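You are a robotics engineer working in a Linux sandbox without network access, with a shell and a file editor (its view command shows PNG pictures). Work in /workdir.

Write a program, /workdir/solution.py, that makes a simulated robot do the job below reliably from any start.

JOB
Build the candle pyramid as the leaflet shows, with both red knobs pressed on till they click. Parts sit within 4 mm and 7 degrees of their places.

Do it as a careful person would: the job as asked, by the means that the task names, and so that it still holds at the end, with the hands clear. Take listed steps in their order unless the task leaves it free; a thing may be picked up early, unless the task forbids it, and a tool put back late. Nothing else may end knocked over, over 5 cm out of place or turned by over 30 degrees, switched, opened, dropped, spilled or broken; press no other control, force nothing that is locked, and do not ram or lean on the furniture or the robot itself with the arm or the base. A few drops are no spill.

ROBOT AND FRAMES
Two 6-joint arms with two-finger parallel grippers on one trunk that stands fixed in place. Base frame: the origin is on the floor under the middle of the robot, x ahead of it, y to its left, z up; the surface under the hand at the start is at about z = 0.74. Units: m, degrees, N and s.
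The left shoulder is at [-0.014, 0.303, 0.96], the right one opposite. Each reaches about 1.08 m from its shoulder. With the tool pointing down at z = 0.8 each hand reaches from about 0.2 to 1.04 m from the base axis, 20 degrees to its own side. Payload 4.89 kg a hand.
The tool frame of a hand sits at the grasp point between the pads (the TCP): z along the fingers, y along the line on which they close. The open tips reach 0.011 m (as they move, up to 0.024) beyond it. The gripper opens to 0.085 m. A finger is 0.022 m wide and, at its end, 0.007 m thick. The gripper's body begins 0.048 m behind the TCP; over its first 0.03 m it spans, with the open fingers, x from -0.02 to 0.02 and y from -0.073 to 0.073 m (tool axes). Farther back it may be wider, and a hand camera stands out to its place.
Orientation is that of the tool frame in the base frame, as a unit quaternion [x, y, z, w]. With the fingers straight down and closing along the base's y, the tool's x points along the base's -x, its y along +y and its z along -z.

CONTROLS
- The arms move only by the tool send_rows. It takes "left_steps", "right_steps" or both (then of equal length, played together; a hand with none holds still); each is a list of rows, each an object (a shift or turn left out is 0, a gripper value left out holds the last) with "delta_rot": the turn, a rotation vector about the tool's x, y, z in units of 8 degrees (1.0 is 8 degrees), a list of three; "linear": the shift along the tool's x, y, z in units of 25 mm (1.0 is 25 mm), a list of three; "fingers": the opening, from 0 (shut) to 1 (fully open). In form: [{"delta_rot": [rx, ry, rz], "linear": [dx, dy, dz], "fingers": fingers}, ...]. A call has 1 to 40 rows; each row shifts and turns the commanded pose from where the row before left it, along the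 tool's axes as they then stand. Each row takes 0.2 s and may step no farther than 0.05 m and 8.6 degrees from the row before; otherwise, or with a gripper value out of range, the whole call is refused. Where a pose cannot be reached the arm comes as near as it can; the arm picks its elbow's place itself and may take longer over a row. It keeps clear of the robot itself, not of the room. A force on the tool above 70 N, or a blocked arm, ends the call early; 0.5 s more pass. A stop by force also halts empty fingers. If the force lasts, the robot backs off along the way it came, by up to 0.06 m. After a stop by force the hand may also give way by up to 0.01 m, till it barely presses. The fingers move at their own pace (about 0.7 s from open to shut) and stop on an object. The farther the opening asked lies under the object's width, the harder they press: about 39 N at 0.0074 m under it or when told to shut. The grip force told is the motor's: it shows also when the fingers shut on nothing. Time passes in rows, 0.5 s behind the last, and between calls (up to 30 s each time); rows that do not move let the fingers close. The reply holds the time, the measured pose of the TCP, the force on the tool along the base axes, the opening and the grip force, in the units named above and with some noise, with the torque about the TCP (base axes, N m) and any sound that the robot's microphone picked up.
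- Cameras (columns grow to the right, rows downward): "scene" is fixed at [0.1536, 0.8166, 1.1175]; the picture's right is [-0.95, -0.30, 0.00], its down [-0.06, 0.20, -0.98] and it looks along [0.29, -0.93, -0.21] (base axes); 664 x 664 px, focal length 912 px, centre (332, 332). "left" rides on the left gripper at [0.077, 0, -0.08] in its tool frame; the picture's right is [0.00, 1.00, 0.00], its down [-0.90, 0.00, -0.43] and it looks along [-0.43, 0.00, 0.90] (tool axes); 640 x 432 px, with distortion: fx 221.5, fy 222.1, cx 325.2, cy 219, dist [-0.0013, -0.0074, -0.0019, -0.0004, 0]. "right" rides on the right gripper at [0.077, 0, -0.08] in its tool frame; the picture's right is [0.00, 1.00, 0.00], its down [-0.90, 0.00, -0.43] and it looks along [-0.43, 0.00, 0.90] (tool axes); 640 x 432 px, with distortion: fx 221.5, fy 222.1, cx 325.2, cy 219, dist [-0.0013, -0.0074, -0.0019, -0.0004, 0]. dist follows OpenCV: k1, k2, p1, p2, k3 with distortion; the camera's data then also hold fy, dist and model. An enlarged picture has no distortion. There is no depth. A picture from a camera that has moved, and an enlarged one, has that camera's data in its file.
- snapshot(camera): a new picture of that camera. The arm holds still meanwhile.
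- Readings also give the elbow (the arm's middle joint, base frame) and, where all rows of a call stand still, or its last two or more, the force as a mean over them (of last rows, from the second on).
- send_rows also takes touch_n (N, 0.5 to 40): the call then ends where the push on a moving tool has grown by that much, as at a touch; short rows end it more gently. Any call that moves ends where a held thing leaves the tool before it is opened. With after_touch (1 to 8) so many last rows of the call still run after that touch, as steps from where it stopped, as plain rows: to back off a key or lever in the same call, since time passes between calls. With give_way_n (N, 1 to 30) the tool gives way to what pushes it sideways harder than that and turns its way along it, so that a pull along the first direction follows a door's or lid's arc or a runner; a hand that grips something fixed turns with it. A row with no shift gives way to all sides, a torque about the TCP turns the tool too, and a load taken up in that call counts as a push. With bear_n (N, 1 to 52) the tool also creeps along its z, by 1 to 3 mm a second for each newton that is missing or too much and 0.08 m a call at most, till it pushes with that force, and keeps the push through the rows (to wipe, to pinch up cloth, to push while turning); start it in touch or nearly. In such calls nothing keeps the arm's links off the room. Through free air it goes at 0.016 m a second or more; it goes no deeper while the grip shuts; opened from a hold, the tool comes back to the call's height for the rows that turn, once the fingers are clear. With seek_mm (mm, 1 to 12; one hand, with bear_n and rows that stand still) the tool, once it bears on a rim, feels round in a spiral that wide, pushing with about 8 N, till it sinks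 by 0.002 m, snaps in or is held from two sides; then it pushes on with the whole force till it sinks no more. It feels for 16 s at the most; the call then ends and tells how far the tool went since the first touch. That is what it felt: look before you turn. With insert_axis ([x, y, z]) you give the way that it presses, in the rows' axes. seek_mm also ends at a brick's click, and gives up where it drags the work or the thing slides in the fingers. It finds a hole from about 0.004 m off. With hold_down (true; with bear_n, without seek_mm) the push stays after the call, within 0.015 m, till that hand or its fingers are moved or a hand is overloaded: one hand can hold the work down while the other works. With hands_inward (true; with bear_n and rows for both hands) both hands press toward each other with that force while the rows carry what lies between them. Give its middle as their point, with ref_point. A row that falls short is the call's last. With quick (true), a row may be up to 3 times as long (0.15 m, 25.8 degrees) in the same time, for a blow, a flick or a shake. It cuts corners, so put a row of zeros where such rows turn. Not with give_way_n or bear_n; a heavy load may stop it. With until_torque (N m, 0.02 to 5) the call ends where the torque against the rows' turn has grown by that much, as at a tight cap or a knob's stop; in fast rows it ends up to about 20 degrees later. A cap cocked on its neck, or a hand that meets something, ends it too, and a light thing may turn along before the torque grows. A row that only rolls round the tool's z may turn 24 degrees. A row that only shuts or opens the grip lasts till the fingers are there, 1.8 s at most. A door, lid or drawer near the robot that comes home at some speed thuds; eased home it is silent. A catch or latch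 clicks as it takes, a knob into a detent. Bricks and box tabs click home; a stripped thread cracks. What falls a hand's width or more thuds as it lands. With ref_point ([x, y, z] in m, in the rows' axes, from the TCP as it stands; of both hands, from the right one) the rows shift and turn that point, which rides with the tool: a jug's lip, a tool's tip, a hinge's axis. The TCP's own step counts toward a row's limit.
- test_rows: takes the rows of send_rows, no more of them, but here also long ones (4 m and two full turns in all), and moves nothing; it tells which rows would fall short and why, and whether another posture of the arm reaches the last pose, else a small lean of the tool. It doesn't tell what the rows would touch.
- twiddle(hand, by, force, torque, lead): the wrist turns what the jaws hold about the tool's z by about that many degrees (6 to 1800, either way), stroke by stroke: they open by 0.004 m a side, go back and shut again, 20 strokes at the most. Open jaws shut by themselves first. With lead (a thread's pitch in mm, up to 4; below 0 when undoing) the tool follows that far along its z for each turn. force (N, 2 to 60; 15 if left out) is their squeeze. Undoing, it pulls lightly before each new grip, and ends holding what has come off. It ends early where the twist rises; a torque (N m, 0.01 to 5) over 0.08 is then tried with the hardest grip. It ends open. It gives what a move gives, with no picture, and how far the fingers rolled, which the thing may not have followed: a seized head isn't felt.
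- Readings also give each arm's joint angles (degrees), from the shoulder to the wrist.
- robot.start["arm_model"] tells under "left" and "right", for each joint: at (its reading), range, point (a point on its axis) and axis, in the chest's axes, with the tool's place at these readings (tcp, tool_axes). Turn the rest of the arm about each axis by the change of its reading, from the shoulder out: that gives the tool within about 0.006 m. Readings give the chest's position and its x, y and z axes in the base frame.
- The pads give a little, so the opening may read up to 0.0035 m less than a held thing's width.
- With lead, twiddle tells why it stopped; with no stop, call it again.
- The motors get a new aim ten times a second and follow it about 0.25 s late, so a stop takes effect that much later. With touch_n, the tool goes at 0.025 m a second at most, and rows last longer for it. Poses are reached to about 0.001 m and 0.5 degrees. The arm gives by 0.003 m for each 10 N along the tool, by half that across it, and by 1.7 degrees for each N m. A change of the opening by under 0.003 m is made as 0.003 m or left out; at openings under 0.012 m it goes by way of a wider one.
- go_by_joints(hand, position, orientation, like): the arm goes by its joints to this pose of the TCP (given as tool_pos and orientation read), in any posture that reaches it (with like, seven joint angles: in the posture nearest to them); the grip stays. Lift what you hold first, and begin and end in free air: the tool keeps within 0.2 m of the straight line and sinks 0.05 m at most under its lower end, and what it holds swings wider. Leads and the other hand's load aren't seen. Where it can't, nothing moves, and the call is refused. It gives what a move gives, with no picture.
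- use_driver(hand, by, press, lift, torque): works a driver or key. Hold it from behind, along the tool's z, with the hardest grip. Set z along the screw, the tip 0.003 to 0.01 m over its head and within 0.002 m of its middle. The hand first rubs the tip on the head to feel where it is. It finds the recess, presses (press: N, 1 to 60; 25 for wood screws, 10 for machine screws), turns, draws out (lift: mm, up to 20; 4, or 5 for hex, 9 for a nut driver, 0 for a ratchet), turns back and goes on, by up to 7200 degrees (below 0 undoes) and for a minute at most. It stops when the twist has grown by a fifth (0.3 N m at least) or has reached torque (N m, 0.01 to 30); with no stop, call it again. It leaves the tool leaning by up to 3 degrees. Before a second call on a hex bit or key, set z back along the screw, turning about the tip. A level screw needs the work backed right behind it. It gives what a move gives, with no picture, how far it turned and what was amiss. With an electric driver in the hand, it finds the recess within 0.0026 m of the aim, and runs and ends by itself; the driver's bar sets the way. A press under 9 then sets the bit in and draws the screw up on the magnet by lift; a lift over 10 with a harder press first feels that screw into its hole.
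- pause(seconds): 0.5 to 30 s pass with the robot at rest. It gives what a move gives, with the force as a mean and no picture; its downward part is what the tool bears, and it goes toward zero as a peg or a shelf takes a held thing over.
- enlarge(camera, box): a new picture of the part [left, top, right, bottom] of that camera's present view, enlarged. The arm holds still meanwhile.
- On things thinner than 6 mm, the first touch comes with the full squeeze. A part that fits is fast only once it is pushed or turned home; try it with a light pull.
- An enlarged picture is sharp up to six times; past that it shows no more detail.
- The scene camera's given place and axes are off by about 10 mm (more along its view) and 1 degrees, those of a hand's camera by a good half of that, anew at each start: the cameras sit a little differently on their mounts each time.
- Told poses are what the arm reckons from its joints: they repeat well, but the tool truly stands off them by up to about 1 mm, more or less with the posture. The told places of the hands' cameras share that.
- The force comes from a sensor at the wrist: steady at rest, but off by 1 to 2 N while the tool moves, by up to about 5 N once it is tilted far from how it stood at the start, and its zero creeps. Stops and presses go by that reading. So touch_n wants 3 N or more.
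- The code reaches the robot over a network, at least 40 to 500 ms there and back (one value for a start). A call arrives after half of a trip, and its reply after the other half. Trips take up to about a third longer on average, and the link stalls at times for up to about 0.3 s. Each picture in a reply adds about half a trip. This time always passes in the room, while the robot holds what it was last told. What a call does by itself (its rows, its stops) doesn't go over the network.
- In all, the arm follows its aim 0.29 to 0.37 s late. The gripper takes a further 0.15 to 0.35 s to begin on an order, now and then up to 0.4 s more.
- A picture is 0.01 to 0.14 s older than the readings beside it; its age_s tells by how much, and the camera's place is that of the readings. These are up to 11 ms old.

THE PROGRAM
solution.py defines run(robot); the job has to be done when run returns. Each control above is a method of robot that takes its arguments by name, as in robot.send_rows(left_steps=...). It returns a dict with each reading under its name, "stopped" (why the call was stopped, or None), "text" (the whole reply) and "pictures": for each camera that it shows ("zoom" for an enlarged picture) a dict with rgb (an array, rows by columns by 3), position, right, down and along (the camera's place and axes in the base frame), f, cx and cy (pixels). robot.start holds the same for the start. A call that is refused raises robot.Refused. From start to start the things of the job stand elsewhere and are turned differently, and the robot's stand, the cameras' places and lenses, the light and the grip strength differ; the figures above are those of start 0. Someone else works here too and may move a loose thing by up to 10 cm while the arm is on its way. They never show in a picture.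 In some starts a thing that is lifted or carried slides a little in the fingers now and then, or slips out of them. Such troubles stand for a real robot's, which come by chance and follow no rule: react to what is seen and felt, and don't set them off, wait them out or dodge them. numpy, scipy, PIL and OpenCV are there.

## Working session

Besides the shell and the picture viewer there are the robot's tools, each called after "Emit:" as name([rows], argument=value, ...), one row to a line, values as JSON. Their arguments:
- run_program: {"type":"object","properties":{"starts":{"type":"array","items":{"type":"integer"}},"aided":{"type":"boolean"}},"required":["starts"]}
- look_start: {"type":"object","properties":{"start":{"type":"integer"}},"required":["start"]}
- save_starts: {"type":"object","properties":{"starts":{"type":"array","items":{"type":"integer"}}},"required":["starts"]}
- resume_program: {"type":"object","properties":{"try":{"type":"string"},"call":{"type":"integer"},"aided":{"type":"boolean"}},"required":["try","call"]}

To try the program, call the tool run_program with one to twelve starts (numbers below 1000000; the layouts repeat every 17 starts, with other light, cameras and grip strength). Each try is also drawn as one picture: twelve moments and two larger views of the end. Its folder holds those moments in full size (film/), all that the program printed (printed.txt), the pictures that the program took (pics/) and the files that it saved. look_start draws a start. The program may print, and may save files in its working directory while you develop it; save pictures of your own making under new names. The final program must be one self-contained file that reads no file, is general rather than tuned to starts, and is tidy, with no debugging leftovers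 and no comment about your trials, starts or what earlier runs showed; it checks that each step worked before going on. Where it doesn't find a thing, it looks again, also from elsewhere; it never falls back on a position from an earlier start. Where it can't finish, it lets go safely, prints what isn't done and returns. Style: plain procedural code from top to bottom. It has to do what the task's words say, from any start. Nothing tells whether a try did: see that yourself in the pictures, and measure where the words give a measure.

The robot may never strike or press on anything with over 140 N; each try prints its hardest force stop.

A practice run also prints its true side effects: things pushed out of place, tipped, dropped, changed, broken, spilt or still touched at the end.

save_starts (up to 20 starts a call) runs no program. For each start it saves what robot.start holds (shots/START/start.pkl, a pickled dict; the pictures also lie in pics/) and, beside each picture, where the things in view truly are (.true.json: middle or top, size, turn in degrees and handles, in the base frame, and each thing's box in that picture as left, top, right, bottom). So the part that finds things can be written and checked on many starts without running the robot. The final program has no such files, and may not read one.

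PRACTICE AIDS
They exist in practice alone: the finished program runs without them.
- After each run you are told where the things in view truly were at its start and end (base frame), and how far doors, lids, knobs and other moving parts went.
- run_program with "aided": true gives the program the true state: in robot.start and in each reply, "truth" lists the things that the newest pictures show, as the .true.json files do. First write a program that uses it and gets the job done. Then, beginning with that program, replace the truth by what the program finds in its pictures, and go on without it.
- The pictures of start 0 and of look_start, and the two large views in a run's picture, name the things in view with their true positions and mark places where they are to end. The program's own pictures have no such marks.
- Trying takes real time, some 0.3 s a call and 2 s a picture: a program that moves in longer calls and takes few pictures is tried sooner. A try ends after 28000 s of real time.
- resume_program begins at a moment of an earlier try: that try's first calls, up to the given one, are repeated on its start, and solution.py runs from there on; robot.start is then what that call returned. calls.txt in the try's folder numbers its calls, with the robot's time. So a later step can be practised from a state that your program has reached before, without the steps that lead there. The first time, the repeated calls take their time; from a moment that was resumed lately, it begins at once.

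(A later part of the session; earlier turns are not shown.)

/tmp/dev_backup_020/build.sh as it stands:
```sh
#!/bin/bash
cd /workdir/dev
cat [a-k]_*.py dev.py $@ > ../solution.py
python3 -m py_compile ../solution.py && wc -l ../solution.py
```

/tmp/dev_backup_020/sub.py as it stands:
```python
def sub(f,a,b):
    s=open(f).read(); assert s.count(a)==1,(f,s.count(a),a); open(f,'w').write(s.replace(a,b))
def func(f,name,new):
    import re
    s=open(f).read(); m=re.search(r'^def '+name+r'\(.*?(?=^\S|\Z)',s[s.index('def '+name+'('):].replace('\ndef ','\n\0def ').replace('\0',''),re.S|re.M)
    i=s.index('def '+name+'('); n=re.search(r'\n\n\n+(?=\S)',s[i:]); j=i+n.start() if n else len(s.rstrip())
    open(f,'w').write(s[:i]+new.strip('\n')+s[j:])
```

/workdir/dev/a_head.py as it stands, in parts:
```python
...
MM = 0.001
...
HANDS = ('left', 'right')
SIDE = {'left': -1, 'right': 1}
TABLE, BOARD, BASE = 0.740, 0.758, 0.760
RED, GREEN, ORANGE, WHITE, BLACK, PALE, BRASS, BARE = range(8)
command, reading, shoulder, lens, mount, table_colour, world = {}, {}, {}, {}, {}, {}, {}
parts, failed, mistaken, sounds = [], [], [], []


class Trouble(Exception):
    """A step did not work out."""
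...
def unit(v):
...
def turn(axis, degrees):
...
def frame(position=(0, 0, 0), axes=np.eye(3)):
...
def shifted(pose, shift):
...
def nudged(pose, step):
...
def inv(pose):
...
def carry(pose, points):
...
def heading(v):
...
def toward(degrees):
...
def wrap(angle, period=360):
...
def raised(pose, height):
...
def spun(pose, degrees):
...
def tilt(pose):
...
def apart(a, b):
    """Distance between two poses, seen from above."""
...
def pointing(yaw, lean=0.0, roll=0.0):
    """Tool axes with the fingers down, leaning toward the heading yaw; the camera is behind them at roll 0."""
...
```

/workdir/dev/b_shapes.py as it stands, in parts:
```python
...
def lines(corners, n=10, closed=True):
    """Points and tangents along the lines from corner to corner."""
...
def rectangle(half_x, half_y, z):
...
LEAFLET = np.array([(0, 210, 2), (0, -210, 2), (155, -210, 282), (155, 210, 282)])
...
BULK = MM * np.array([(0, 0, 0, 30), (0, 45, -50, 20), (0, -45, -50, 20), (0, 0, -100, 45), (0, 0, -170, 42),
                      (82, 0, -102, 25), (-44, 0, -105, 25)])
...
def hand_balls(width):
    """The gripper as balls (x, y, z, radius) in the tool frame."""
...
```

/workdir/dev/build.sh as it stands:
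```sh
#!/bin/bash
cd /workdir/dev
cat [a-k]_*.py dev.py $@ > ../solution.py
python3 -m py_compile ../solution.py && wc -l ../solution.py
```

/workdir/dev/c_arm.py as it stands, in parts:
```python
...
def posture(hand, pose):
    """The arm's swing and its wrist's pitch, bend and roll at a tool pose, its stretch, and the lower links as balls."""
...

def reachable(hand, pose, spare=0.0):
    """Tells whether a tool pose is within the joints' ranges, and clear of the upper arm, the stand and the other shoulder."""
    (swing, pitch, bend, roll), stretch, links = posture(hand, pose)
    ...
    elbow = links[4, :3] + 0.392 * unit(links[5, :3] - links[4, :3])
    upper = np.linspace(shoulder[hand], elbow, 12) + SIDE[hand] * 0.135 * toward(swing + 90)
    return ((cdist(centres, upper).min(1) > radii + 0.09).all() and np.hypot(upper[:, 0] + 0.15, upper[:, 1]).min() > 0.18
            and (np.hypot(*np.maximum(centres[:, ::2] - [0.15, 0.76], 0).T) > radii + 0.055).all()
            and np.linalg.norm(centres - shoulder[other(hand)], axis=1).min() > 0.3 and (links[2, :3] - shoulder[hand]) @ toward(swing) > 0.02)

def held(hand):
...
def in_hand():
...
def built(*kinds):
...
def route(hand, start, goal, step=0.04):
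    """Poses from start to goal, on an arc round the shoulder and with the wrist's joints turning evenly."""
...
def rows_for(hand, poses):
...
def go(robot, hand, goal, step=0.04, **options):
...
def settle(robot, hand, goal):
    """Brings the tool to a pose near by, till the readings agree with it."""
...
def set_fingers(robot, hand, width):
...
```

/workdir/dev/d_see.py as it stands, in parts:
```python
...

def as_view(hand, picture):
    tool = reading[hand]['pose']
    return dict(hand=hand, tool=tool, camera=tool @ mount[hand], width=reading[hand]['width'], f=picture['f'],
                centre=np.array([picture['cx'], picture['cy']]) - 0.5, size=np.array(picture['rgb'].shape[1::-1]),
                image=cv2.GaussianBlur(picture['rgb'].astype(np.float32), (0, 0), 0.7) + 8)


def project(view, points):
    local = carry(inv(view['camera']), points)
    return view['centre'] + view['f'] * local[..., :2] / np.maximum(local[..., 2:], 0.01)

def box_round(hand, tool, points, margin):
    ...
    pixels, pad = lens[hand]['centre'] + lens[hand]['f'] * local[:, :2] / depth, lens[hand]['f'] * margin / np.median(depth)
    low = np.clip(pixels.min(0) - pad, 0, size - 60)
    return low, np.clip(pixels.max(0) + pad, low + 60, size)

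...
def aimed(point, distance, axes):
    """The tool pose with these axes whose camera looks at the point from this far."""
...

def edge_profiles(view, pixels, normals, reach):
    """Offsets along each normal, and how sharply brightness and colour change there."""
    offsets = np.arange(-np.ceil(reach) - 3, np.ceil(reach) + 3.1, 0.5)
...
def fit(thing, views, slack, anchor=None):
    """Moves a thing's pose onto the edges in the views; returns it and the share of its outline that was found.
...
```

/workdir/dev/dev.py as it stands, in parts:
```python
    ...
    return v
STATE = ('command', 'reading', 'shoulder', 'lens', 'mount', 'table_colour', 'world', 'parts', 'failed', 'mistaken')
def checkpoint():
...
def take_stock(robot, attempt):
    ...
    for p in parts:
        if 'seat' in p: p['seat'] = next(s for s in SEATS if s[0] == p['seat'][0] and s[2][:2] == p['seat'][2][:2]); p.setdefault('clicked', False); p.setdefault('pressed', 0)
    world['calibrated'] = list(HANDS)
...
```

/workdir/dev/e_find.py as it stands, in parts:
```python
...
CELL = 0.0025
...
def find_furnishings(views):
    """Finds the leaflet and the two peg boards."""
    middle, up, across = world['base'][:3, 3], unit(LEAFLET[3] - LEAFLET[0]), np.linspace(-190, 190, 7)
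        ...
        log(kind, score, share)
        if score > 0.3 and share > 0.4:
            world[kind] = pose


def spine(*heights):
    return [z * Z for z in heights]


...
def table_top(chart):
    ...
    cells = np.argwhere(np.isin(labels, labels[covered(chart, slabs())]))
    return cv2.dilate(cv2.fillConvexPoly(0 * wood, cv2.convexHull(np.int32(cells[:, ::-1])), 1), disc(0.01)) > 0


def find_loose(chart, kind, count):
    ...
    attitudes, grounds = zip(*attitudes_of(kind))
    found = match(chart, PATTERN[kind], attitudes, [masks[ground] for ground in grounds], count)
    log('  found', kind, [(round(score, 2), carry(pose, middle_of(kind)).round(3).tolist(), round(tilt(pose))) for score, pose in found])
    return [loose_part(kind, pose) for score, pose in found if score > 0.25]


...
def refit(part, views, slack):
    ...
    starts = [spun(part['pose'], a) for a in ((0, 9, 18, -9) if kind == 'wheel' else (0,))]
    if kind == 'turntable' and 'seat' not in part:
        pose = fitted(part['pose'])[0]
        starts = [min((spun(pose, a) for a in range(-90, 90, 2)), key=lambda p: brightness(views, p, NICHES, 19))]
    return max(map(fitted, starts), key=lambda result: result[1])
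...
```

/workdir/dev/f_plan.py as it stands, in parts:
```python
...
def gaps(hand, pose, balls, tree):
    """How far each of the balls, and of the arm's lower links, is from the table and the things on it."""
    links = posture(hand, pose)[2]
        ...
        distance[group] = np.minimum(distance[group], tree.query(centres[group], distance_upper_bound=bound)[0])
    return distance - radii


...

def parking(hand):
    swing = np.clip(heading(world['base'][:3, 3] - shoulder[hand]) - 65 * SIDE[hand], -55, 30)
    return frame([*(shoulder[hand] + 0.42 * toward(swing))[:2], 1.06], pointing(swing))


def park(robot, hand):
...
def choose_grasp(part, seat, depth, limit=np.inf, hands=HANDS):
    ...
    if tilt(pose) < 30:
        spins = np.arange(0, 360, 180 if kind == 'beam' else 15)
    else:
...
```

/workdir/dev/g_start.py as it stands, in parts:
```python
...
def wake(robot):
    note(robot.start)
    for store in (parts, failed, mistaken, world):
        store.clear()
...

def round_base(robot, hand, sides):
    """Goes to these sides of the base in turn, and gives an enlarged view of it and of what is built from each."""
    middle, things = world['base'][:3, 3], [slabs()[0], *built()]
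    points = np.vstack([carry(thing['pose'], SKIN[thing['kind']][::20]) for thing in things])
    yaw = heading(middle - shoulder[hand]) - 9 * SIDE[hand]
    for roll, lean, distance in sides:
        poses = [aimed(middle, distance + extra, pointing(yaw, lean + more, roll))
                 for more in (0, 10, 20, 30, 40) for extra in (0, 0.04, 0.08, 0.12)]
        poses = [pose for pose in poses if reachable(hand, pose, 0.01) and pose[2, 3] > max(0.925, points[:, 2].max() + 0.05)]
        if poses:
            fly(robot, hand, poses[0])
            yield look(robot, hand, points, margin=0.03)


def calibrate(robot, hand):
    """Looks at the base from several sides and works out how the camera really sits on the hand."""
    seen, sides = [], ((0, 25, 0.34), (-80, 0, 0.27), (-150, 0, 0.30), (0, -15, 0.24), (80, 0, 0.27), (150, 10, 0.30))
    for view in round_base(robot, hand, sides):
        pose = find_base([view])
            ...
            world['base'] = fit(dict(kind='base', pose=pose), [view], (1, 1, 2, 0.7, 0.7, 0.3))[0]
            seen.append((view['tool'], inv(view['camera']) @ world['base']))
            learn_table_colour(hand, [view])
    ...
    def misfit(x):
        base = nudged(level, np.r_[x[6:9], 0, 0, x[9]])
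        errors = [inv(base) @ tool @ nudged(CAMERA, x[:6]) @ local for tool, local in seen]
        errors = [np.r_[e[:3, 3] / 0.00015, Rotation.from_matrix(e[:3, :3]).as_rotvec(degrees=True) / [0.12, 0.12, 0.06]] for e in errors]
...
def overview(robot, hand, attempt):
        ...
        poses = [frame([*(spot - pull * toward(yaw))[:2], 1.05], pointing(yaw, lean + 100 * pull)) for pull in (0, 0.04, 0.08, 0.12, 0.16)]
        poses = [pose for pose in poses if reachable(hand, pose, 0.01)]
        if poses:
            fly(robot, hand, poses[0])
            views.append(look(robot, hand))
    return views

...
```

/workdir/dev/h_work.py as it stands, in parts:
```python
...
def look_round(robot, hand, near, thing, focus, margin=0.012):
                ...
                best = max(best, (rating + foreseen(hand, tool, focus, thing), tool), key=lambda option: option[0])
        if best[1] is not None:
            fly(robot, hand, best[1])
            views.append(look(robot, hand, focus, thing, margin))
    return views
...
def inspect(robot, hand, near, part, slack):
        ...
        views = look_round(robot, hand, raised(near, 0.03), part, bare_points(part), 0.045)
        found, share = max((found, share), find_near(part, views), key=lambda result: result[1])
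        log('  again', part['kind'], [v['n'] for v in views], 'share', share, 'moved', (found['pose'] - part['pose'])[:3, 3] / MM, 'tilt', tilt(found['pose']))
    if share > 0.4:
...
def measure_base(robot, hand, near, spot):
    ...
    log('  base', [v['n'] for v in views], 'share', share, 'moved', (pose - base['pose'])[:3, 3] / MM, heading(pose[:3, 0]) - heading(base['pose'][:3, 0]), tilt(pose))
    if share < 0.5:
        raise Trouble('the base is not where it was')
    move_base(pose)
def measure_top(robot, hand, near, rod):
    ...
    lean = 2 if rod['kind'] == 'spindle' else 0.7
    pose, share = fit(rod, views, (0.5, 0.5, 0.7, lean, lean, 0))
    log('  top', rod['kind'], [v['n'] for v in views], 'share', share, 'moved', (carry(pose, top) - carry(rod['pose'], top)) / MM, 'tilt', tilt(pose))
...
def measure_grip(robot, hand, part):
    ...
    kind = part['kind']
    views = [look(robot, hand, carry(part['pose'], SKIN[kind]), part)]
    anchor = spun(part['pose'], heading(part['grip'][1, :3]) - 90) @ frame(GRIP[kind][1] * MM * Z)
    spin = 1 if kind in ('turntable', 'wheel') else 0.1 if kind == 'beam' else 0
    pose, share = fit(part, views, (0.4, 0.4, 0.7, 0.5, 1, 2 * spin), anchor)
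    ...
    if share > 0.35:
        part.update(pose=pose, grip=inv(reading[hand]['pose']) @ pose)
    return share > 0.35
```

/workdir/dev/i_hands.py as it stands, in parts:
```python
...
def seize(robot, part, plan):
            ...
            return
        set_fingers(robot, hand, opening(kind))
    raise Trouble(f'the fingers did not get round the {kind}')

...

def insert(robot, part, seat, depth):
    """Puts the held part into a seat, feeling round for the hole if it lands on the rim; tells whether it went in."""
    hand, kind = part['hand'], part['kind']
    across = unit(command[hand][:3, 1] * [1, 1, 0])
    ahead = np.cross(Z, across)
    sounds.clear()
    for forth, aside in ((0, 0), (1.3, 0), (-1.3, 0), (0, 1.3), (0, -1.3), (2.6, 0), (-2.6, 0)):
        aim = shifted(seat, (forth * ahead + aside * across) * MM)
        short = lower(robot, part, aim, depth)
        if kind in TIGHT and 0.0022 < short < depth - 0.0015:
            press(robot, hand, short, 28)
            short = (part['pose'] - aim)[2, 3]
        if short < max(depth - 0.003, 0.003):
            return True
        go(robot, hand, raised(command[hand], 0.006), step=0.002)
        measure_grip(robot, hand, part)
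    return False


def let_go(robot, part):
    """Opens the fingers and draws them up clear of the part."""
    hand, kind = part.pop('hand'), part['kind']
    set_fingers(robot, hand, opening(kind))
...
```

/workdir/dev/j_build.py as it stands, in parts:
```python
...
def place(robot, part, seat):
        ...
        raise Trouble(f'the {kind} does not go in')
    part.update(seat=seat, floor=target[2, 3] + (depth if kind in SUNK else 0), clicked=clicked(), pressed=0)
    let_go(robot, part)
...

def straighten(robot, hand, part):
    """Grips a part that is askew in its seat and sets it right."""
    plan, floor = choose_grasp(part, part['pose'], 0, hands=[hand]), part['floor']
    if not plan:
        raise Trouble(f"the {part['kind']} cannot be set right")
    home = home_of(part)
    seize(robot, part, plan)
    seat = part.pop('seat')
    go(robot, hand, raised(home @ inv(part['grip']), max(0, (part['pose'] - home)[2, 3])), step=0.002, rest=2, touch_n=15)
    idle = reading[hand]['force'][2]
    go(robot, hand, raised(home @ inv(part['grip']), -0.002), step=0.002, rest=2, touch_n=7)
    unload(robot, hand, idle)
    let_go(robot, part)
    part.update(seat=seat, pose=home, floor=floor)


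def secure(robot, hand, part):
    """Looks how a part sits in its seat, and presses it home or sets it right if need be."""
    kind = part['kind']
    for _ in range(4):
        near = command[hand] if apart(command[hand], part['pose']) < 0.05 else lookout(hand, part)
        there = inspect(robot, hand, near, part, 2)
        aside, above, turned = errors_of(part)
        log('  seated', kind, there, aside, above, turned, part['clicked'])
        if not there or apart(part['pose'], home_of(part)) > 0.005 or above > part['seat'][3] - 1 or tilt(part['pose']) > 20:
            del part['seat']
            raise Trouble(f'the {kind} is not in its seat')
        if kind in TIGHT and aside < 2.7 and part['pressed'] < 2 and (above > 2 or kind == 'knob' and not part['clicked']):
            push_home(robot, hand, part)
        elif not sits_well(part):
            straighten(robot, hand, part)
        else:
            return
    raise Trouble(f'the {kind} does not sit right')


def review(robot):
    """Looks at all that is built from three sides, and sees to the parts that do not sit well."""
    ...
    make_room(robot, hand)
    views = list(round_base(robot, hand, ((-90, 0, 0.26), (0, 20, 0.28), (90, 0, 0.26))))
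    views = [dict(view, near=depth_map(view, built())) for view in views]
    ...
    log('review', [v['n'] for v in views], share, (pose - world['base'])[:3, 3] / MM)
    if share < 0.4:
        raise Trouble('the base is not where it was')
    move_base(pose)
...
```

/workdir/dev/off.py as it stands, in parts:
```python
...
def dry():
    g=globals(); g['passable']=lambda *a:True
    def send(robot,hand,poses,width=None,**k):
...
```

```bash
cd /workdir/dev; mkdir -p /workdir/bak/021 && cp *.py /workdir/bak/021/; cat > /tmp/e.py <<'E'
from sub import *
# 1 steadier camera pose
sub('a_head.py',"parts, failed, mistaken, sounds = [], [], [], []","parts, failed, mistaken, sounds = [], [], [], []\noffsets = {hand: [] for hand in HANDS}")
func('d_see.py','as_view','''
def as_view(hand, picture):
    """A picture with its poses. The camera's data are steadier than the tool's reading, but stand off it by a fixed amount."""
    told = frame(picture['position'], np.column_stack([picture['right'], picture['down'], picture['along']])) @ inv(CAMERA)
    offsets[hand].append(reading[hand]['pose'] @ inv(told))
    tool = np.mean(offsets[hand], 0) @ told
    return dict(hand=hand, told=told, tool=tool, camera=tool @ mount[hand], width=reading[hand]['width'], f=picture['f'],
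                centre=np.array([picture['cx'], picture['cy']]) - 0.5, size=np.array(picture['rgb'].shape[1::-1]),
                image=cv2.GaussianBlur(picture['rgb'].astype(np.float32), (0, 0), 0.7) + 8)
''')
s=open('d_see.py').read()
head,tail=s.split('def edge_profiles')
import re
tail=re.sub(r'\boffsets\b','steps',tail).replace("Offsets along each normal","Steps along each normal")
open('d_see.py','w').write(head+'def edge_profiles'+tail)
sub('d_see.py',"""    low = np.clip(pixels.min(0) - pad, 0, size - 60)
    return low, np.clip(pixels.max(0) + pad, low + 60, size)""","""    span = np.clip(np.ptp(pixels, axis=0) + 2 * pad, 95, size)
    low = np.clip((pixels.min(0) + pixels.max(0) - span) / 2, 0, size - 95)
    return low, np.clip((pixels.min(0) + pixels.max(0) + span) / 2, low + 95, size)""")
sub('d_see.py',"span = np.clip(np.ptp(pixels, axis=0) + 2 * pad, 95, size)","span = np.maximum(np.ptp(pixels, axis=0) + 2 * pad, 95)")
sub('h_work.py',"    views = [look(robot, hand, carry(part['pose'], SKIN[kind]), part)]\n","    views = [look(robot, hand, carry(part['pose'], SKIN[kind]), part)]\n    part['pose'] = views[0]['tool'] @ part['grip']\n")
sub('h_work.py',"grip=inv(reading[hand]['pose']) @ pose","grip=inv(views[0]['tool']) @ pose")
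sub('g_start.py',"    for store in (parts, failed, mistaken, world):","    for store in (parts, failed, mistaken, world, *offsets.values()):")
sub('dev.py',"'failed', 'mistaken')","'failed', 'mistaken', 'offsets')")

# 6 wall
sub('c_arm.py','def reachable(hand, pose, spare=0.0):','''def headroom(centres, radii):
    """How far each ball is from the wall behind the table and from the shelf on that wall."""
    if 'back' not in world:
        return np.ones(len(radii))
    return np.interp(centres[:, 2] + radii, [1.2, 1.34], [0.44, 0.21]) - carry(inv(world['back']), centres)[:, 0] - radii


def reachable(hand, pose, spare=0.0):''')
sub('c_arm.py','''and clear of the upper arm, the stand and the other shoulder."""''','''and clear of the wall and the rest of the robot."""''')
sub('c_arm.py','''    upper = np.linspace(shoulder[hand], elbow, 12) + SIDE[hand] * 0.135 * toward(swing + 90)
''','''    upper = np.linspace(shoulder[hand], elbow, 12) + SIDE[hand] * 0.135 * toward(swing + 90)
    if headroom(np.vstack([centres, links[4:, :3], elbow, upper[-1]]), np.r_[radii, np.full(6, 0.06)]).min() < 0:
        return False
''')
sub('f_plan.py','''    return distance - radii
''','''    return np.minimum(distance - radii, headroom(centres, radii) + 0.02)
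''')
sub('f_plan.py',"is from the table and the things on it.","is from the table, the things on it and the wall.")
sub('e_find.py','''        if score > 0.3 and share > 0.4:
            world[kind] = pose
''','''        if score > 0.3 and share > 0.4:
            world[kind] = pose
    if all(kind in world for kind in ('leaflet', *PLATE)):
        facing_wall = heading(world['leaflet'][:3, 0])
        facing_wall += sum(wrap(heading(world[kind][:3, 0]) - facing_wall, 90) for kind in PLATE) / 3
        world['back'] = frame(np.mean([world[kind][:3, 3] for kind in PLATE], 0), turn(Z, facing_wall))
''')
sub('e_find.py','"""Finds the leaflet and the two peg boards."""','"""Finds the leaflet and the two peg boards, and from them which way the wall lies."""')
sub('e_find.py','''    return cv2.dilate(cv2.fillConvexPoly(0 * wood, cv2.convexHull(np.int32(cells[:, ::-1])), 1), disc(0.01)) > 0
''','''    top = cv2.dilate(cv2.fillConvexPoly(0 * wood, cv2.convexHull(np.int32(cells[:, ::-1])), 1), disc(0.01)) > 0
    spots = chart['corner'] + CELL * np.argwhere(top)
    top[top] = headroom(np.column_stack([spots, np.full(len(spots), TABLE)]), np.zeros(len(spots))) > 0
    return top
''')
func('f_plan.py','parking','''
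def parking(hand):
    swing = np.clip(heading(world['base'][:3, 3] - shoulder[hand]) - 65 * SIDE[hand], -55, 25)
    return frame([*(shoulder[hand] + 0.38 * toward(swing))[:2], 1.02], pointing(swing))
''')

# 9 fly
func('f_plan.py','fly','''
def clear_ways(hand, goal, width):
    """Lists of poses that lead to a goal: first the mildest ways that are well clear of everything, then the narrow ones."""
    tree, balls = obstacles(cloth=True), laden_balls(hand, max(reading[hand]['width'], width or 0))
    ends, narrow = min(gaps(hand, pose, balls, tree).min() for pose in (command[hand], goal)), []
    for corners in ways(hand, command[hand], goal):
        level, gap = corners[1:-1] or corners, np.inf
        for pose in itertools.chain(level, *(route(hand, a, b, 0.012) for a, b in zip(level, level[1:]))):
            gap = min(gap, gaps(hand, pose, balls, tree).min())
            if gap < 0.002:
                break
        if gap >= 0.002:
            legs = [route(hand, a, b) + [b] for a, b in zip(corners, corners[1:]) if not np.allclose(a, b, atol=1e-5)]
            poses = sum(legs, []) or [goal]
            if gap >= (min(0.014, ends - 0.001) if len(corners) == 2 and ends > 0.007 else 0.014):
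                if held(hand) and len(corners) > 2: log('   carry', [np.round(c[:3, 3], 2).tolist() for c in corners])
                yield poses
            else:
                narrow.append((gap, poses))
    yield from (poses for _, poses in sorted(narrow, key=lambda way: -way[0]))


def fly_to_any(robot, hand, goals, width=None):
    """Goes to the first of some poses that there is a way to; tells whether there was one."""
    for goal in goals:
        for poses in itertools.islice(clear_ways(hand, goal, width), 24):
            verdict = test(robot, hand, poses)
            if 'fall short' not in verdict:
                send(robot, hand, poses, width=width, rest=1)
                return True
            if 'no clear posture' in verdict:
                break
    return False


def fly(robot, hand, goal, width=None):
    if not fly_to_any(robot, hand, [goal], width):
        raise Trouble(f'the {hand} hand has no clear way')
''')
func('c_arm.py','passable','''
def test(robot, hand, poses):
    """What the robot says to taking the arm through these poses."""
    stride = len(poses) // 40 + 1
    reply = robot.test_rows(**{hand + '_steps': rows_for(hand, poses[::-stride][::-1])})
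    if 'fall short' in reply['text']: log('   test', reply['text'], poses[-1][:3, 3], posture(hand, poses[-1])[:2])
    return reply['text']
''')
sub('off.py',"g['passable']=lambda *a:True","g['test']=lambda *a:''")
sub('h_work.py','''        if best[1] is not None:
            fly(robot, hand, best[1])
''','''        if best[1] is not None and fly_to_any(robot, hand, best[1:]):
''')

# 2 calibration
func('g_start.py','round_base','''
def round_base(robot, hand, sides):
    """Goes to these sides of the base in turn, and gives an enlarged view of it and of what is built from each."""
    middle, things = world['base'][:3, 3], [slabs()[0], *built()]
    points = np.vstack([carry(thing['pose'], SKIN[thing['kind']][::20]) for thing in things])
    yaw = heading(middle - shoulder[hand]) - 9 * SIDE[hand]
    for roll, lean, distance, aside in sides:
        poses = [aimed(middle + aside * toward(yaw + 90), distance + extra, pointing(yaw, lean + more, roll))
                 for more in (0, 10, 20, 30, 40) for extra in (0, 0.04, 0.08, 0.12)]
        poses = [pose for pose in poses if reachable(hand, pose, 0.01) and pose[2, 3] > max(0.925, points[:, 2].max() + 0.05)]
        if fly_to_any(robot, hand, poses[:9:4]):
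            yield look(robot, hand, points, margin=0.03)
''')
sub('g_start.py',"""    seen, sides = [], ((0, 25, 0.34), (-80, 0, 0.27), (-150, 0, 0.30), (0, -15, 0.24), (80, 0, 0.27), (150, 10, 0.30))
""","""    seen, sides = [], ((0, 25, 0.34, 0), (-80, 0, 0.27, 0), (-150, 0, 0.30, 0), (0, 0, 0.24, 0.08), (0, 0, 0.24, -0.08),
                       (0, -15, 0.24, 0), (80, 0, 0.27, 0), (150, 10, 0.30, 0))
""")
sub('g_start.py',"seen.append((view['tool'],","seen.append((view['told'],")
sub('g_start.py',"errors = [inv(base) @ tool @ nudged(CAMERA, x[:6]) @ local for tool, local in seen]","errors = [inv(base) @ np.mean(offsets[hand], 0) @ told @ nudged(CAMERA, x[:6]) @ local for told, local in seen]")
sub('j_build.py',"((-90, 0, 0.26), (0, 20, 0.28), (90, 0, 0.26))","((-90, 0, 0.26, 0), (0, 20, 0.28, 0), (90, 0, 0.26, 0))")
sub('g_start.py','''        poses = [pose for pose in poses if reachable(hand, pose, 0.01)]
        if poses:
            fly(robot, hand, poses[0])
            views.append(look(robot, hand))
''','''        if fly_to_any(robot, hand, [pose for pose in poses if reachable(hand, pose, 0.01)]):
            views.append(look(robot, hand))
            if 'back' not in world:
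                find_furnishings(views)
''')

# 7 candidates
sub('e_find.py',"[masks[ground] for ground in grounds], count)","[masks[ground] for ground in grounds], count + 2)")
sub('e_find.py','''    return [loose_part(kind, pose) for score, pose in found if score > 0.25]
''','''    found = [(score, loose_part(kind, pose)) for score, pose in found if score > 0.25]
    if len(found) > count > 0 and found[count][0] > found[count - 1][0] - 0.15:
        found.sort(key=lambda result: -result[0] - refit(result[1], chart['views'], 3)[1])
        log('  ranked', [round(score, 2) for score, _ in found])
    return [part for _, part in found[:count]]
''')

# 10, 5 inspect
sub('h_work.py','''        found, share = max((found, share), find_near(part, views), key=lambda result: result[1])
''','''        pose, share = max((pose, share), refit(part, views, slack + 2), key=lambda result: result[1])
        found = dict(pose=pose)
        if part['kind'] != 'turntable' or 'seat' not in part:
            found, share = max((found, share), find_near(part, views), key=lambda result: result[1] + 0.12 * (result[0] is found))
''')
sub('e_find.py',"    if kind == 'turntable' and 'seat' not in part:","    if kind == 'turntable' and not (built(*FIGURES) or in_hand()):")
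sub('e_find.py',"""        starts = [min((spun(pose, a) for a in range(-90, 90, 2)), key=lambda p: brightness(views, p, NICHES, 19))]""","""        starts = [min((spun(pose, a) for a in range(-90, 90, 2)), key=lambda p: brightness(views, p, NICHES, 19))]""")
sub('f_plan.py',"spins = np.arange(0, 360, 180 if kind == 'beam' else 15)","spins = np.arange(0, 360, {'beam': 180, 'turntable': 22.5}.get(kind, 15))")
sub('h_work.py',"(0.5, 0.5, 0.7, lean, lean, 0))","(1, 1, 0.7, lean, lean, 0))")
sub('h_work.py',"""    if share < 0.5:
        raise Trouble('the base""","""    if share < 0.4:
        raise Trouble('the base""")

# 4 figures
func('i_hands.py','lower','''
def hover(robot, part, seat, depth):
    """Holds a part still just over a seat so deep; gives what the force reads in free air."""
    hand, goal = part['hand'], seat @ inv(part['grip'])
    go(robot, hand, raised(goal, max(depth + 0.003, (command[hand] - goal)[2, 3])), step=0.02)
    settle(robot, hand, raised(goal, depth + 0.003))
    return reading[hand]['force']


def lower(robot, part, seat, depth):
    """Brings the held part down toward a seat so deep, till it touches; tells how far short of it it ended."""
    hand, idle = part['hand'], hover(robot, part, seat, depth)
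    touched = go(robot, hand, raised(seat @ inv(part['grip']), -0.003), step=0.002, rest=2, touch_n=7)
    log('  lower', (part['pose'] - seat)[:3, 3] / MM, reading[hand]['force'], touched, heard())
    unload(robot, hand, idle[2])
    return (part['pose'] - seat)[2, 3]


def dip(robot, part, seat, depth):
    """Brings a figure's peg well into its hole without bearing on the turntable, which would tip; tells whether it hangs free."""
    hand, idle = part['hand'], hover(robot, part, seat, depth)
    for _ in range(3):
        touched = go(robot, hand, raised(seat @ inv(part['grip']), 0.0022), step=0.001, rest=3, touch_n=4)
        if touched:
            send(robot, hand, [], rest=2)
        log('  dip', (part['pose'] - seat)[:3, 3] / MM, reading[hand]['force'] - idle, touched, heard())
        if np.linalg.norm(reading[hand]['force'] - idle) > 2:
            break
        if not touched:
            return True
    return False
''')
func('i_hands.py','insert','''
def insert(robot, part, seat, depth):
    """Puts the held part into a seat, feeling round for the hole if it lands on the rim; tells whether it went in."""
    hand, kind = part['hand'], part['kind']
    on_turntable = kind in FIGURES and apart(seat, world['base']) < 0.05
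    ahead = unit(((seat - world['base'])[:3, 3] if on_turntable else np.cross(Z, command[hand][:3, 1])) * [1, 1, 0])
    sounds.clear()
    for forth, aside in ((0, 0), (1.3, 0), (-1.3, 0), (0, 1.3), (0, -1.3), (2.6, 0), (-2.6, 0)):
        aim = shifted(seat, (forth * ahead + aside * np.cross(ahead, Z)) * MM)
        if on_turntable:
            went_in = dip(robot, part, aim, depth)
        else:
            short = lower(robot, part, aim, depth)
            if kind in TIGHT and 0.0022 < short < depth - 0.0015:
                press(robot, hand, short, 28)
            went_in = (part['pose'] - aim)[2, 3] < max(depth - 0.003, 0.003)
        if went_in:
            return True
        go(robot, hand, raised(command[hand], 0.006), step=0.002)
        measure_grip(robot, hand, part)
    return False
''')
sub('i_hands.py',"    set_fingers(robot, hand, opening(kind))\n    go(robot, hand, within","    set_fingers(robot, hand, max(opening(kind), reading[hand]['width'] + 0.012))\n    go(robot, hand, within")

# 5 straighten / secure
func('j_build.py','straighten','''
def straighten(robot, hand, part):
    """Grips a part that is askew in its seat and sets it right."""
    plan, floor, home = choose_grasp(part, part['pose'], 0, hands=[hand]), part['floor'], home_of(part)
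    part['righted'] += 1
    if not plan:
        return
    seize(robot, part, plan)
    part['floor'] = floor
    measure_grip(robot, hand, part)
    seat, idle = part.pop('seat'), reading[hand]['force'][2]
    go(robot, hand, raised(home @ inv(part['grip']), max(0, (part['pose'] - home)[2, 3])), step=0.002, rest=2, touch_n=15)
    go(robot, hand, raised(home @ inv(part['grip']), 0.001 if part['kind'] in FIGURES else -0.002), step=0.002, rest=2, touch_n=7)
    unload(robot, hand, idle)
    let_go(robot, part)
    part.update(seat=seat, pose=home)


def follow_turntable(part):
    """Keeps the turntable and the figures on it together, after one of them has been measured."""
    if part['kind'] in FIGURES:
        turntable, _, spot, _ = built('turntable')[0], *part['seat'][1:]
        x, y, z = carry(inv(turntable['pose']), part['pose'][:3, 3]) / MM
        off = wrap(heading((x, y)) - heading(spot))
        if 5 < abs(off) < 60 and abs(np.hypot(x, y) - np.hypot(*spot[:2])) < 2.5 and abs(z - spot[2]) < 2.5:
            turntable['pose'] = spun(turntable['pose'], off)
    for figure in built(*FIGURES):
        if figure is not part:
            figure['pose'] = home_of(figure)
''')
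func('j_build.py','secure','''
def secure(robot, hand, part):
    """Looks how a part sits in its seat, and presses it home or sets it right as long as there is need and hope."""
    kind = part['kind']
    while True:
        near = command[hand] if apart(command[hand], part['pose']) < 0.05 else lookout(hand, part)
        there = inspect(robot, hand, near, part, 2)
        if kind in ('turntable', *FIGURES):
            follow_turntable(part)
        aside, above, turned = errors_of(part)
        log('  seated', kind, there, aside, above, turned, part['clicked'])
        if not there or apart(part['pose'], home_of(part)) > 0.005 or above > part['seat'][3] - 1 or tilt(part['pose']) > 20:
            del part['seat']
            raise Trouble(f'the {kind} is not in its seat')
        if kind in TIGHT and aside < 2.7 and part['pressed'] < 2 and (above > 2 or kind == 'knob' and not part['clicked']):
            push_home(robot, hand, part)
        elif not sits_well(part) and part['righted'] < 3:
            straighten(robot, hand, part)
        else:
            return
''')
sub('j_build.py',"clicked=clicked(), pressed=0)","clicked=clicked(), pressed=0, righted=0)")
sub('j_build.py',"turntable, _, spot, _ = built('turntable')[0], *part['seat'][1:]","turntable, spot = built('turntable')[0], part['seat'][2]")
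sub('dev.py',"p.setdefault('pressed', 0)","p.setdefault('pressed', 0); p.setdefault('righted', 0)")
E
PYTHONPATH=. python3 /tmp/e.py && ./build.sh && python3 lint.py ../solution.py; grep -n "steps" d_see.py | head -20
```

```text
1831 ../solution.py
unused in risk {'pitch'}
unused globals {'os'}
89:    steps = np.arange(-np.ceil(reach) - 3, np.ceil(reach) + 3.1, 0.5)
90:    line, along = pixels[:, None] + steps[:, None] * normals[:, None], normals[:, None, ::-1] * [1, -1]
93:    return steps, np.linalg.norm(slope @ MIX.T, axis=2)
110:def edge_peaks(steps, strength, reach):
112:    rated = np.sqrt(strength) * np.exp(-0.5 * (steps / reach) ** 2)
116:    return steps[best] + 0.25 * np.clip((c - a) / np.maximum(2 * b - a - c, 1e-9), -1, 1), b
154:        steps, strength = edge_profiles(view, pixels, normals, reach)
157:        cells = np.clip(np.round((shifts - steps[0]) * 2), 0, len(steps) - 1).astype(int)
```

```bash
cd /workdir/dev; cat > t40.py <<'E'
from off import *
import off
off.log=lambda *a:None
for s in range(17):
    W,P=pickle.load(open(f'/workdir/v/world{s}.pkl','rb')); world.clear(); world.update(W); parts[:]=P
    h=heading(W['leaflet'][:3,0]); d=h+sum(wrap(heading(W[k][:3,0])-h,90) for k in PLATE)/3
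    back=frame(np.mean([W[k][:3,3] for k in PLATE],0),turn(Z,d))
    out=[]
    for hand in HANDS:
        world['back']=back
        out.append(hand[0]+' park '+str(reachable(hand,parking(hand)))[0])
        got=[]
        def fta(robot,hand,goals,width=None):
            got.append(goals[0] if goals else None); return False
        off.fly_to_any=fta
        overview(None,hand,0); out.append('ov '+''.join('-' if g is None else 'x' for g in got))
        del world['back']; got.clear(); parts[:]=[]
        list(round_base(None,hand,((0, 25, 0.34, 0), (-80, 0, 0.27, 0), (-150, 0, 0.30, 0), (0, 0, 0.24, 0.08), (0, 0, 0.24, -0.08),(0, -15, 0.24, 0), (80, 0, 0.27, 0), (150, 10, 0.30, 0))))
        overview(None,hand,0); G=list(got[:9]); world['back']=back; parts[:]=P
        out.append('cal '+''.join('-' if g is None else 'x' if reachable(hand,g) else '!' for g in G))
    print(s,*out)
E
python3 t40.py
```

```text
0 l park T ov xxxx cal xxxxxxxxx r park T ov x-xx cal xxxxxxxxx
1 l park F ov xxxx cal xxxxxxxxx r park T ov xxxx cal xxxxxxxxx
2 l park F ov xxx- cal xxxxxxxxx r park T ov xxxx cal xxxxxxxxx
3 l park F ov xxx- cal xxxxxxxxx r park T ov xxxx cal xxxxxxxxx
4 l park T ov xxx- cal xxxxxxxxx r park T ov x-xx cal -xxxxxxxx
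5 l park T ov xxxx cal xxxxxxxxx r park T ov xxxx cal xxxxxxxxx
6 l park F ov xxx- cal xxxxxxxxx r park T ov xxxx cal xxxxxxxxx
7 l park F ov xxx- cal xxxxxxxxx r park T ov xxxx cal xxxxxxxxx
8 l park F ov xxx- cal xxxxxxxxx r park T ov xxxx cal xxxxxxxxx
9 l park F ov xxx- cal xxxxxxxxx r park T ov xxxx cal xxxxxxxxx
10 l park F ov xxxx cal xxxxxxxxx r park T ov xxxx cal xxxxxxxxx
11 l park T ov xxx- cal xxxxxxxxx r park T ov xxxx cal xxxxxxxxx
12 l park F ov xxx- cal xxxxxxxxx r park T ov xxxx cal xxxxxxxxx
13 l park T ov xxxx cal xxxxxxxxx r park T ov x-xx cal -xxxxxxxx
14 l park T ov xxxx cal xxxxxxxxx r park T ov xxxx cal xxxxxxxxx
15 l park F ov xxx- cal xxxxxxxxx r park T ov xxxx cal xxxxxxxxx
16 l park F ov xxx- cal xxxxxxxxx r park T ov xxxx cal xxxxxxxxx
```

```bash
cd /workdir/dev; cat > t41.py <<'E'
from off import *
import off
for s in (1,3,15,16,0):
    W,P=pickle.load(open(f'/workdir/v/world{s}.pkl','rb')); world.clear(); world.update(W); parts[:]=P
    h=heading(W['leaflet'][:3,0]); d=h+sum(wrap(heading(W[k][:3,0])-h,90) for k in PLATE)/3
    hand='left'; pose=parking(hand); r0=reachable(hand,pose)
    world['back']=frame(np.mean([W[k][:3,3] for k in PLATE],0),turn(Z,d))
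    a,st,links=posture(hand,pose); c=np.vstack([carry(pose,BULK[:,:3]),links[:,:3]]); r=np.r_[BULK[:,3],links[:,3]]
    print(s,r0,pose[:3,3],a.round(),headroom(c,r).round(2),(c[:,2]+r).round(2),(carry(inv(world['back']),c)[:,0]+r).round(2))
E
python3 t41.py
```

```text
1 True [0.4044 0.5806 1.02  ] [ 46.  -0.  90. -21.] [ 0.23  0.23  0.25  0.22  0.17  0.32  0.19  0.01 -0.02  0.11  0.11  0.12  0.16  0.24  0.31] [1.05 1.09 1.09 1.16 1.23 1.15 1.15 1.32 1.32 1.32 1.32 1.32 1.34 1.36 1.38] [ 0.21  0.21  0.19  0.22  0.22  0.12  0.25  0.24  0.27  0.14  0.13  0.13  0.05 -0.03 -0.1 ]
3 True [0.4044 0.5806 1.02  ] [ 46.  -0.  90. -21.] [ 0.17  0.16  0.2   0.16  0.11  0.25  0.14 -0.05 -0.08  0.05  0.04  0.04  0.09  0.16  0.24] [1.05 1.09 1.09 1.16 1.23 1.15 1.15 1.32 1.32 1.32 1.32 1.32 1.34 1.36 1.38] [ 0.27  0.28  0.24  0.28  0.28  0.19  0.3   0.3   0.33  0.2   0.2   0.2   0.12  0.05 -0.03]
15 True [0.4044 0.5806 1.02  ] [ 46.  -0.  90. -21.] [ 0.15  0.14  0.18  0.13  0.08  0.23  0.11 -0.08 -0.11  0.02  0.02  0.01  0.06  0.13  0.21] [1.05 1.09 1.09 1.16 1.23 1.15 1.15 1.32 1.32 1.32 1.32 1.32 1.34 1.36 1.38] [ 0.29  0.3   0.26  0.31  0.31  0.21  0.33  0.32  0.35  0.22  0.23  0.23  0.15  0.08 -0.  ]
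16 True [0.4044 0.5806 1.02  ] [ 46.  -0.  90. -21.] [ 0.19  0.18  0.21  0.17  0.12  0.27  0.15 -0.04 -0.07  0.06  0.06  0.07  0.11  0.19  0.27] [1.05 1.09 1.09 1.16 1.23 1.15 1.15 1.32 1.32 1.32 1.32 1.32 1.34 1.36 1.38] [ 0.25  0.26  0.23  0.27  0.26  0.17  0.29  0.28  0.31  0.18  0.18  0.18  0.1   0.02 -0.06]
0 True [0.4372 0.4662 1.02  ] [ 28.  -0.  90. -21.] [0.5  0.52 0.5  0.49 0.44 0.59 0.46 0.28 0.25 0.36 0.39 0.43 0.46 0.53 0.59] [1.05 1.09 1.09 1.16 1.23 1.15 1.15 1.32 1.32 1.32 1.32 1.32 1.34 1.36 1.38] [-0.06 -0.08 -0.06 -0.05 -0.05 -0.15 -0.02 -0.03 -0.01 -0.12 -0.15 -0.18 -0.25 -0.32 -0.38]
```

```bash
cd /workdir/dev; cat > t41.py <<'E'
from off import *
import off
for R,z,lean,mx in ((.38,.98,0,25),(.33,.98,0,25),(.33,1.0,0,25),(.30,1.0,0,25),(.36,.99,10,25),(.38,1.0,15,25),(.40,1.0,20,25),(.33,1.0,0,15)):
  out=[]
  for s in range(17):
    W,P=pickle.load(open(f'/workdir/v/world{s}.pkl','rb')); world.clear(); world.update(W); parts[:]=P
    h=heading(W['leaflet'][:3,0]); d=h+sum(wrap(heading(W[k][:3,0])-h,90) for k in PLATE)/3
    row=[]
    for hand in HANDS:
        world.pop('back',0)
        swing = np.clip(heading(world['base'][:3, 3] - shoulder[hand]) - 65 * SIDE[hand], -55, mx)
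        pose=frame([*(shoulder[hand] + R * toward(swing))[:2], z], pointing(swing,lean)); r0=reachable(hand,pose,0.005)
        world['back']=frame(np.mean([W[k][:3,3] for k in PLATE],0),turn(Z,d))
        a,st,links=posture(hand,pose); c=np.vstack([carry(pose,BULK[:,:3]),links[:,:3]]); r=np.r_[BULK[:,3],links[:,3]]
        row+=[r0,headroom(c,r).min(),gaps(hand,pose,hand_balls(.085),obstacles(cloth=True)).min()]
    out.append(row)
  print(R,z,lean,mx,np.min(out,0).round(3))
E
python3 t41.py
```

```text
0.38 0.98 0 25 [ 1.    -0.043 -0.023  1.     0.388  0.02 ]
0.33 0.98 0 25 [1.    0.003 0.02  1.    0.423 0.02 ]
0.33 1.0 0 25 [ 1.   -0.03 -0.01  1.    0.39  0.02]
0.3 1.0 0 25 [ 1.    -0.002  0.018  0.     0.412  0.02 ]
0.36 0.99 10 25 [ 1.    -0.004  0.016  1.     0.414  0.02 ]
0.38 1.0 15 25 [ 1.    -0.016  0.004  1.     0.401  0.02 ]
0.4 1.0 20 25 [ 1.    -0.008  0.012  1.     0.408  0.02 ]
0.33 1.0 0 15 [ 1.    -0.001  0.019  1.     0.39   0.02 ]
```

```bash
cd /workdir/dev; sed -i 's/shoulder\[hand\] + 0.38 \* toward(swing))\[:2\], 1.02\]/shoulder[hand] + 0.33 * toward(swing))[:2], 0.98]/' f_plan.py; grep -n "0.33 \*" f_plan.py; cat > t42.py <<'E'
from off import *
import off
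msgs=[]
off.log=lambda *a:msgs.append(a)
for s in range(int(sys.argv[1]),119,2):
    V=state(f'*_start{s}'); n=len(V); left=[v for v in V if v['hand']=='left']
    t=time.time(); find_furnishings([V[0]]); first='back' in world and (round(heading(world['back'][:3,0])),world['back'][:2,3].round(2).tolist())
    if len(left)==4: V=[v for v in V if v is not left[-1]]
    msgs.clear(); find_all(V)
    print(s%17,n,len(V),first,round(heading(world['back'][:3,0])),world['back'][:2,3].round(2),len(parts),[(p['kind'],round(err(s,p['kind'],p['pose']))) for p in parts if not 0<=err(s,p['kind'],p['pose'])<6],sum('ranked' in m[0] for m in msgs),round(time.time()-t),flush=True)
E
(OMP_NUM_THREADS=1 python3 t42.py 102 > /tmp/a1 2>&1 & OMP_NUM_THREADS=1 python3 t42.py 103 > /tmp/a2 2>&1; wait); cat /tmp/a1 /tmp/a2 | sort -n
```

```text
93:    return frame([*(shoulder[hand] + 0.33 * toward(swing))[:2], 0.98], pointing(swing))
0 8 7 (-4, [0.47, -0.34]) -90 [ 0.47 -0.34] 14 [] 3 55
1 8 7 (42, [0.66, 0.02]) 42 [0.66 0.02] 14 [] 1 34
2 8 7 (47, [0.75, -0.0]) -87 [ 0.75 -0.  ] 14 [] 3 57
3 8 7 (-88, [0.71, -0.03]) 48 [ 0.71 -0.03] 14 [] 1 33
4 8 7 (-1, [0.47, -0.39]) -91 [ 0.47 -0.39] 14 [] 4 40
5 8 7 (43, [0.65, 0.18]) 90 [0.65 0.18] 14 [] 1 31
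6 8 7 (45, [0.64, 0.02]) 45 [0.65 0.02] 14 [] 1 48
7 8 7 (59, [0.71, 0.08]) 46 [0.7  0.07] 14 [] 0 29
8 8 7 (51, [0.64, 0.02]) 40 [0.64 0.02] 14 [('tree', 7)] 2 50
9 8 7 (48, [0.69, -0.0]) -60 [ 0.7 -0. ] 14 [] 1 33
10 8 7 (-39, [0.66, 0.04]) 43 [0.66 0.04] 14 [] 0 28
11 8 7 (44, [0.71, 0.02]) 42 [0.71 0.02] 14 [] 2 49
12 8 7 (47, [0.65, 0.02]) 59 [0.65 0.02] 14 [] 1 30
13 8 7 (2, [0.46, -0.34]) -88 [ 0.46 -0.35] 14 [] 5 66
14 8 7 (44, [0.68, 0.13]) 86 [0.68 0.12] 14 [] 2 35
15 8 7 (-39, [0.64, 0.02]) 49 [0.64 0.03] 14 [] 1 30
16 8 7 (43, [0.63, 0.01]) 43 [0.63 0.01] 14 [] 1 29
```

```bash
cd /workdir/dev; cat > t41.py <<'E'
from off import *
for s in range(17):
    W,P=pickle.load(open(f'/workdir/v/world{s}.pkl','rb'))
    a,b=(W[k][:3,3] for k in PLATE); m=(a+b)/2
    n=heading(m)+wrap(heading(a-b)+90-heading(m),180); true=45 if n>22 else 0
    print(s,round(n-true),[round(wrap(heading(W[k][:3,0])-true,90)) for k in PLATE],round(heading(W['leaflet'][:3,0])-true),round(n-true+sum(wrap(heading(W[k][:3,0])-n,90) for k in PLATE)/3),round(np.linalg.norm(a-b),2), carry(inv(frame(m,turn(Z,true))),W['leaflet'][:3,3]).round(2))
E
python3 t41.py
```

```text
0 0 [0, 0] -12 0 0.52 [ 0.24 -0.06 -0.02]
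1 1 [-1, -3] -7 -1 0.52 [ 0.26 -0.01 -0.02]
2 3 [0, 7] -4 3 0.51 [ 0.2  -0.05 -0.02]
3 -2 [-1, 4] 5 0 0.49 [ 0.26 -0.09 -0.02]
4 0 [-4, 0] 1 -1 0.52 [ 0.25 -0.07 -0.02]
5 1 [-4, 7] -11 1 0.52 [ 0.24 -0.05 -0.02]
6 6 [-1, -4] 5 1 0.54 [ 0.27 -0.02 -0.02]
7 3 [0, 0] 2 1 0.51 [ 0.18 -0.01 -0.02]
8 2 [-3, -10] -3 -4 0.54 [ 0.23 -0.05 -0.02]
9 1 [1, -4] 10 -1 0.52 [ 0.22 -0.03 -0.02]
10 -2 [-2, 1] -4 -1 0.54 [ 0.16 -0.   -0.02]
11 0 [-12, 0] 4 -4 0.53 [ 0.23 -0.07 -0.02]
12 1 [0, 0] 6 0 0.53 [ 0.26 -0.05 -0.02]
13 1 [5, 0] 1 2 0.52 [ 0.22 -0.02 -0.02]
14 0 [-8, 0] 4 -3 0.53 [ 0.28 -0.03 -0.02]
15 0 [1, 8] 3 3 0.51 [ 0.22 -0.05 -0.02]
16 2 [-3, 1] -3 0 0.52 [ 0.19 -0.01 -0.02]
```

```bash
cd /workdir/dev; cat > /tmp/e.py <<'E'
from sub import *
func('e_find.py','find_furnishings','''
def find_boards(views):
    """Finds the two peg boards. They stand side by side along the wall, which tells where that is."""
    chart = atlas(views, world['base'][:3, 3], 0.55)
    for kind, (a, b) in PLATE.items():
        pattern = marks(lines(rectangle(a - 8, b - 8, 0), 6), PALE, 1) + marks(lines(rectangle(a + 10, b + 10, -10), 6), PALE, -1)
        score, pose = match(chart, pattern, [frame(BOARD * Z, turn(Z, a)) for a in range(0, 180, 3)])[0]
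        pose, share = fit(dict(kind=kind, pose=pose), views, (3, 3, 0, 0, 0, 1.5))
        log(kind, score, share)
        if score > 0.3 and share > 0.4:
            world[kind] = pose
    if all(kind in world for kind in PLATE):
        a, b = (world[kind][:3, 3] for kind in PLATE)
        world['back'] = frame((a + b) / 2, turn(Z, heading(a + b) + wrap(heading(a - b) + 90 - heading(a + b), 180)))


def find_leaflet(views):
    """Finds the leaflet, which stands before the wall; its printed parts are left out of all later searches."""
    middle, up, across = world['base'][:3, 3], unit(LEAFLET[3] - LEAFLET[0]), np.linspace(-190, 190, 7)
    rim = [y * Y + 10 * up for y in across] + [y * Y + h * up for y in (-195, 195) for h in (50, 90, 130)]
    beside = [(-14, y, 0) for y in across] + [y * Y + h * up for y in (-228, 228) for h in (10, 50, 90)]
    ahead = heading(world['back'][:3, 0] if 'back' in world else middle)
    attitudes = [frame(TABLE * Z, turn(Z, ahead + a)) for a in range(-45, 46, 3)]
    score, pose = match(atlas(views, middle, 0.55), marks(rim, WHITE, 1) + marks(beside, WHITE, -1), attitudes)[0]
    log('leaflet', score)
    if score > 0.5:
        world['leaflet'] = fit(dict(kind='leaflet', pose=pose), views, (4, 4, 0, 0, 1, 1.5))[0]
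    for view in views:
        view.pop('colours', None)
''')
sub('e_find.py',"    find_furnishings(views)\n","    if 'leaflet' not in world:\n        find_leaflet(views)\n    find_boards(views)\n")
sub('g_start.py',"find_furnishings(views)","find_boards(views)")
sub('t42.py',"find_furnishings","find_boards")
sub('t42.py',"round(time.time()-t)","round(heading(world['leaflet'][:3,0])),round(time.time()-t)")
E
PYTHONPATH=. python3 /tmp/e.py; (OMP_NUM_THREADS=1 python3 t42.py 102 > /tmp/a1 2>&1 & OMP_NUM_THREADS=1 python3 t42.py 103 > /tmp/a2 2>&1; wait); cat /tmp/a1 /tmp/a2 | sort -n
```

```text
0 8 7 (0, [0.47, -0.34]) 0 [ 0.47 -0.34] 14 [] 3 -12 53
1 8 7 (46, [0.66, 0.02]) 46 [0.66 0.02] 14 [] 1 39 34
2 8 7 (48, [0.75, -0.0]) 48 [ 0.75 -0.  ] 14 [] 2 41 53
3 8 7 (42, [0.71, -0.03]) 43 [ 0.71 -0.03] 14 [] 1 49 32
4 8 7 (0, [0.47, -0.39]) 0 [ 0.47 -0.39] 14 [] 4 1 40
5 8 7 (46, [0.65, 0.18]) 46 [0.65 0.18] 14 [] 0 34 28
6 8 7 (51, [0.64, 0.02]) 51 [0.65 0.02] 14 [] 1 50 46
7 8 7 (51, [0.71, 0.08]) 47 [0.7  0.07] 14 [] 0 47 28
8 8 7 (47, [0.64, 0.02]) 47 [0.64 0.02] 14 [('tree', 7)] 2 42 50
9 8 7 (45, [0.69, -0.0]) 46 [ 0.7 -0. ] 14 [] 0 55 29
10 8 7 (42, [0.66, 0.04]) 43 [0.66 0.04] 14 [] 0 41 28
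11 8 7 (45, [0.71, 0.02]) 45 [0.71 0.02] 14 [] 1 49 45
12 8 7 (46, [0.65, 0.02]) 46 [0.65 0.02] 14 [] 0 52 28
13 8 7 (1, [0.46, -0.34]) 1 [ 0.46 -0.35] 14 [] 5 1 66
14 8 7 (45, [0.68, 0.13]) 45 [0.68 0.12] 14 [] 2 49 34
15 8 7 (44, [0.64, 0.02]) 45 [0.64 0.03] 14 [] 1 48 30
16 8 7 (47, [0.63, 0.01]) 47 [0.63 0.01] 14 [] 1 41 30
```

```bash
cd /workdir/dev; ./build.sh && python3 lint.py ../solution.py
```

```text
1837 ../solution.py
unused in risk {'pitch'}
unused globals {'os'}
```

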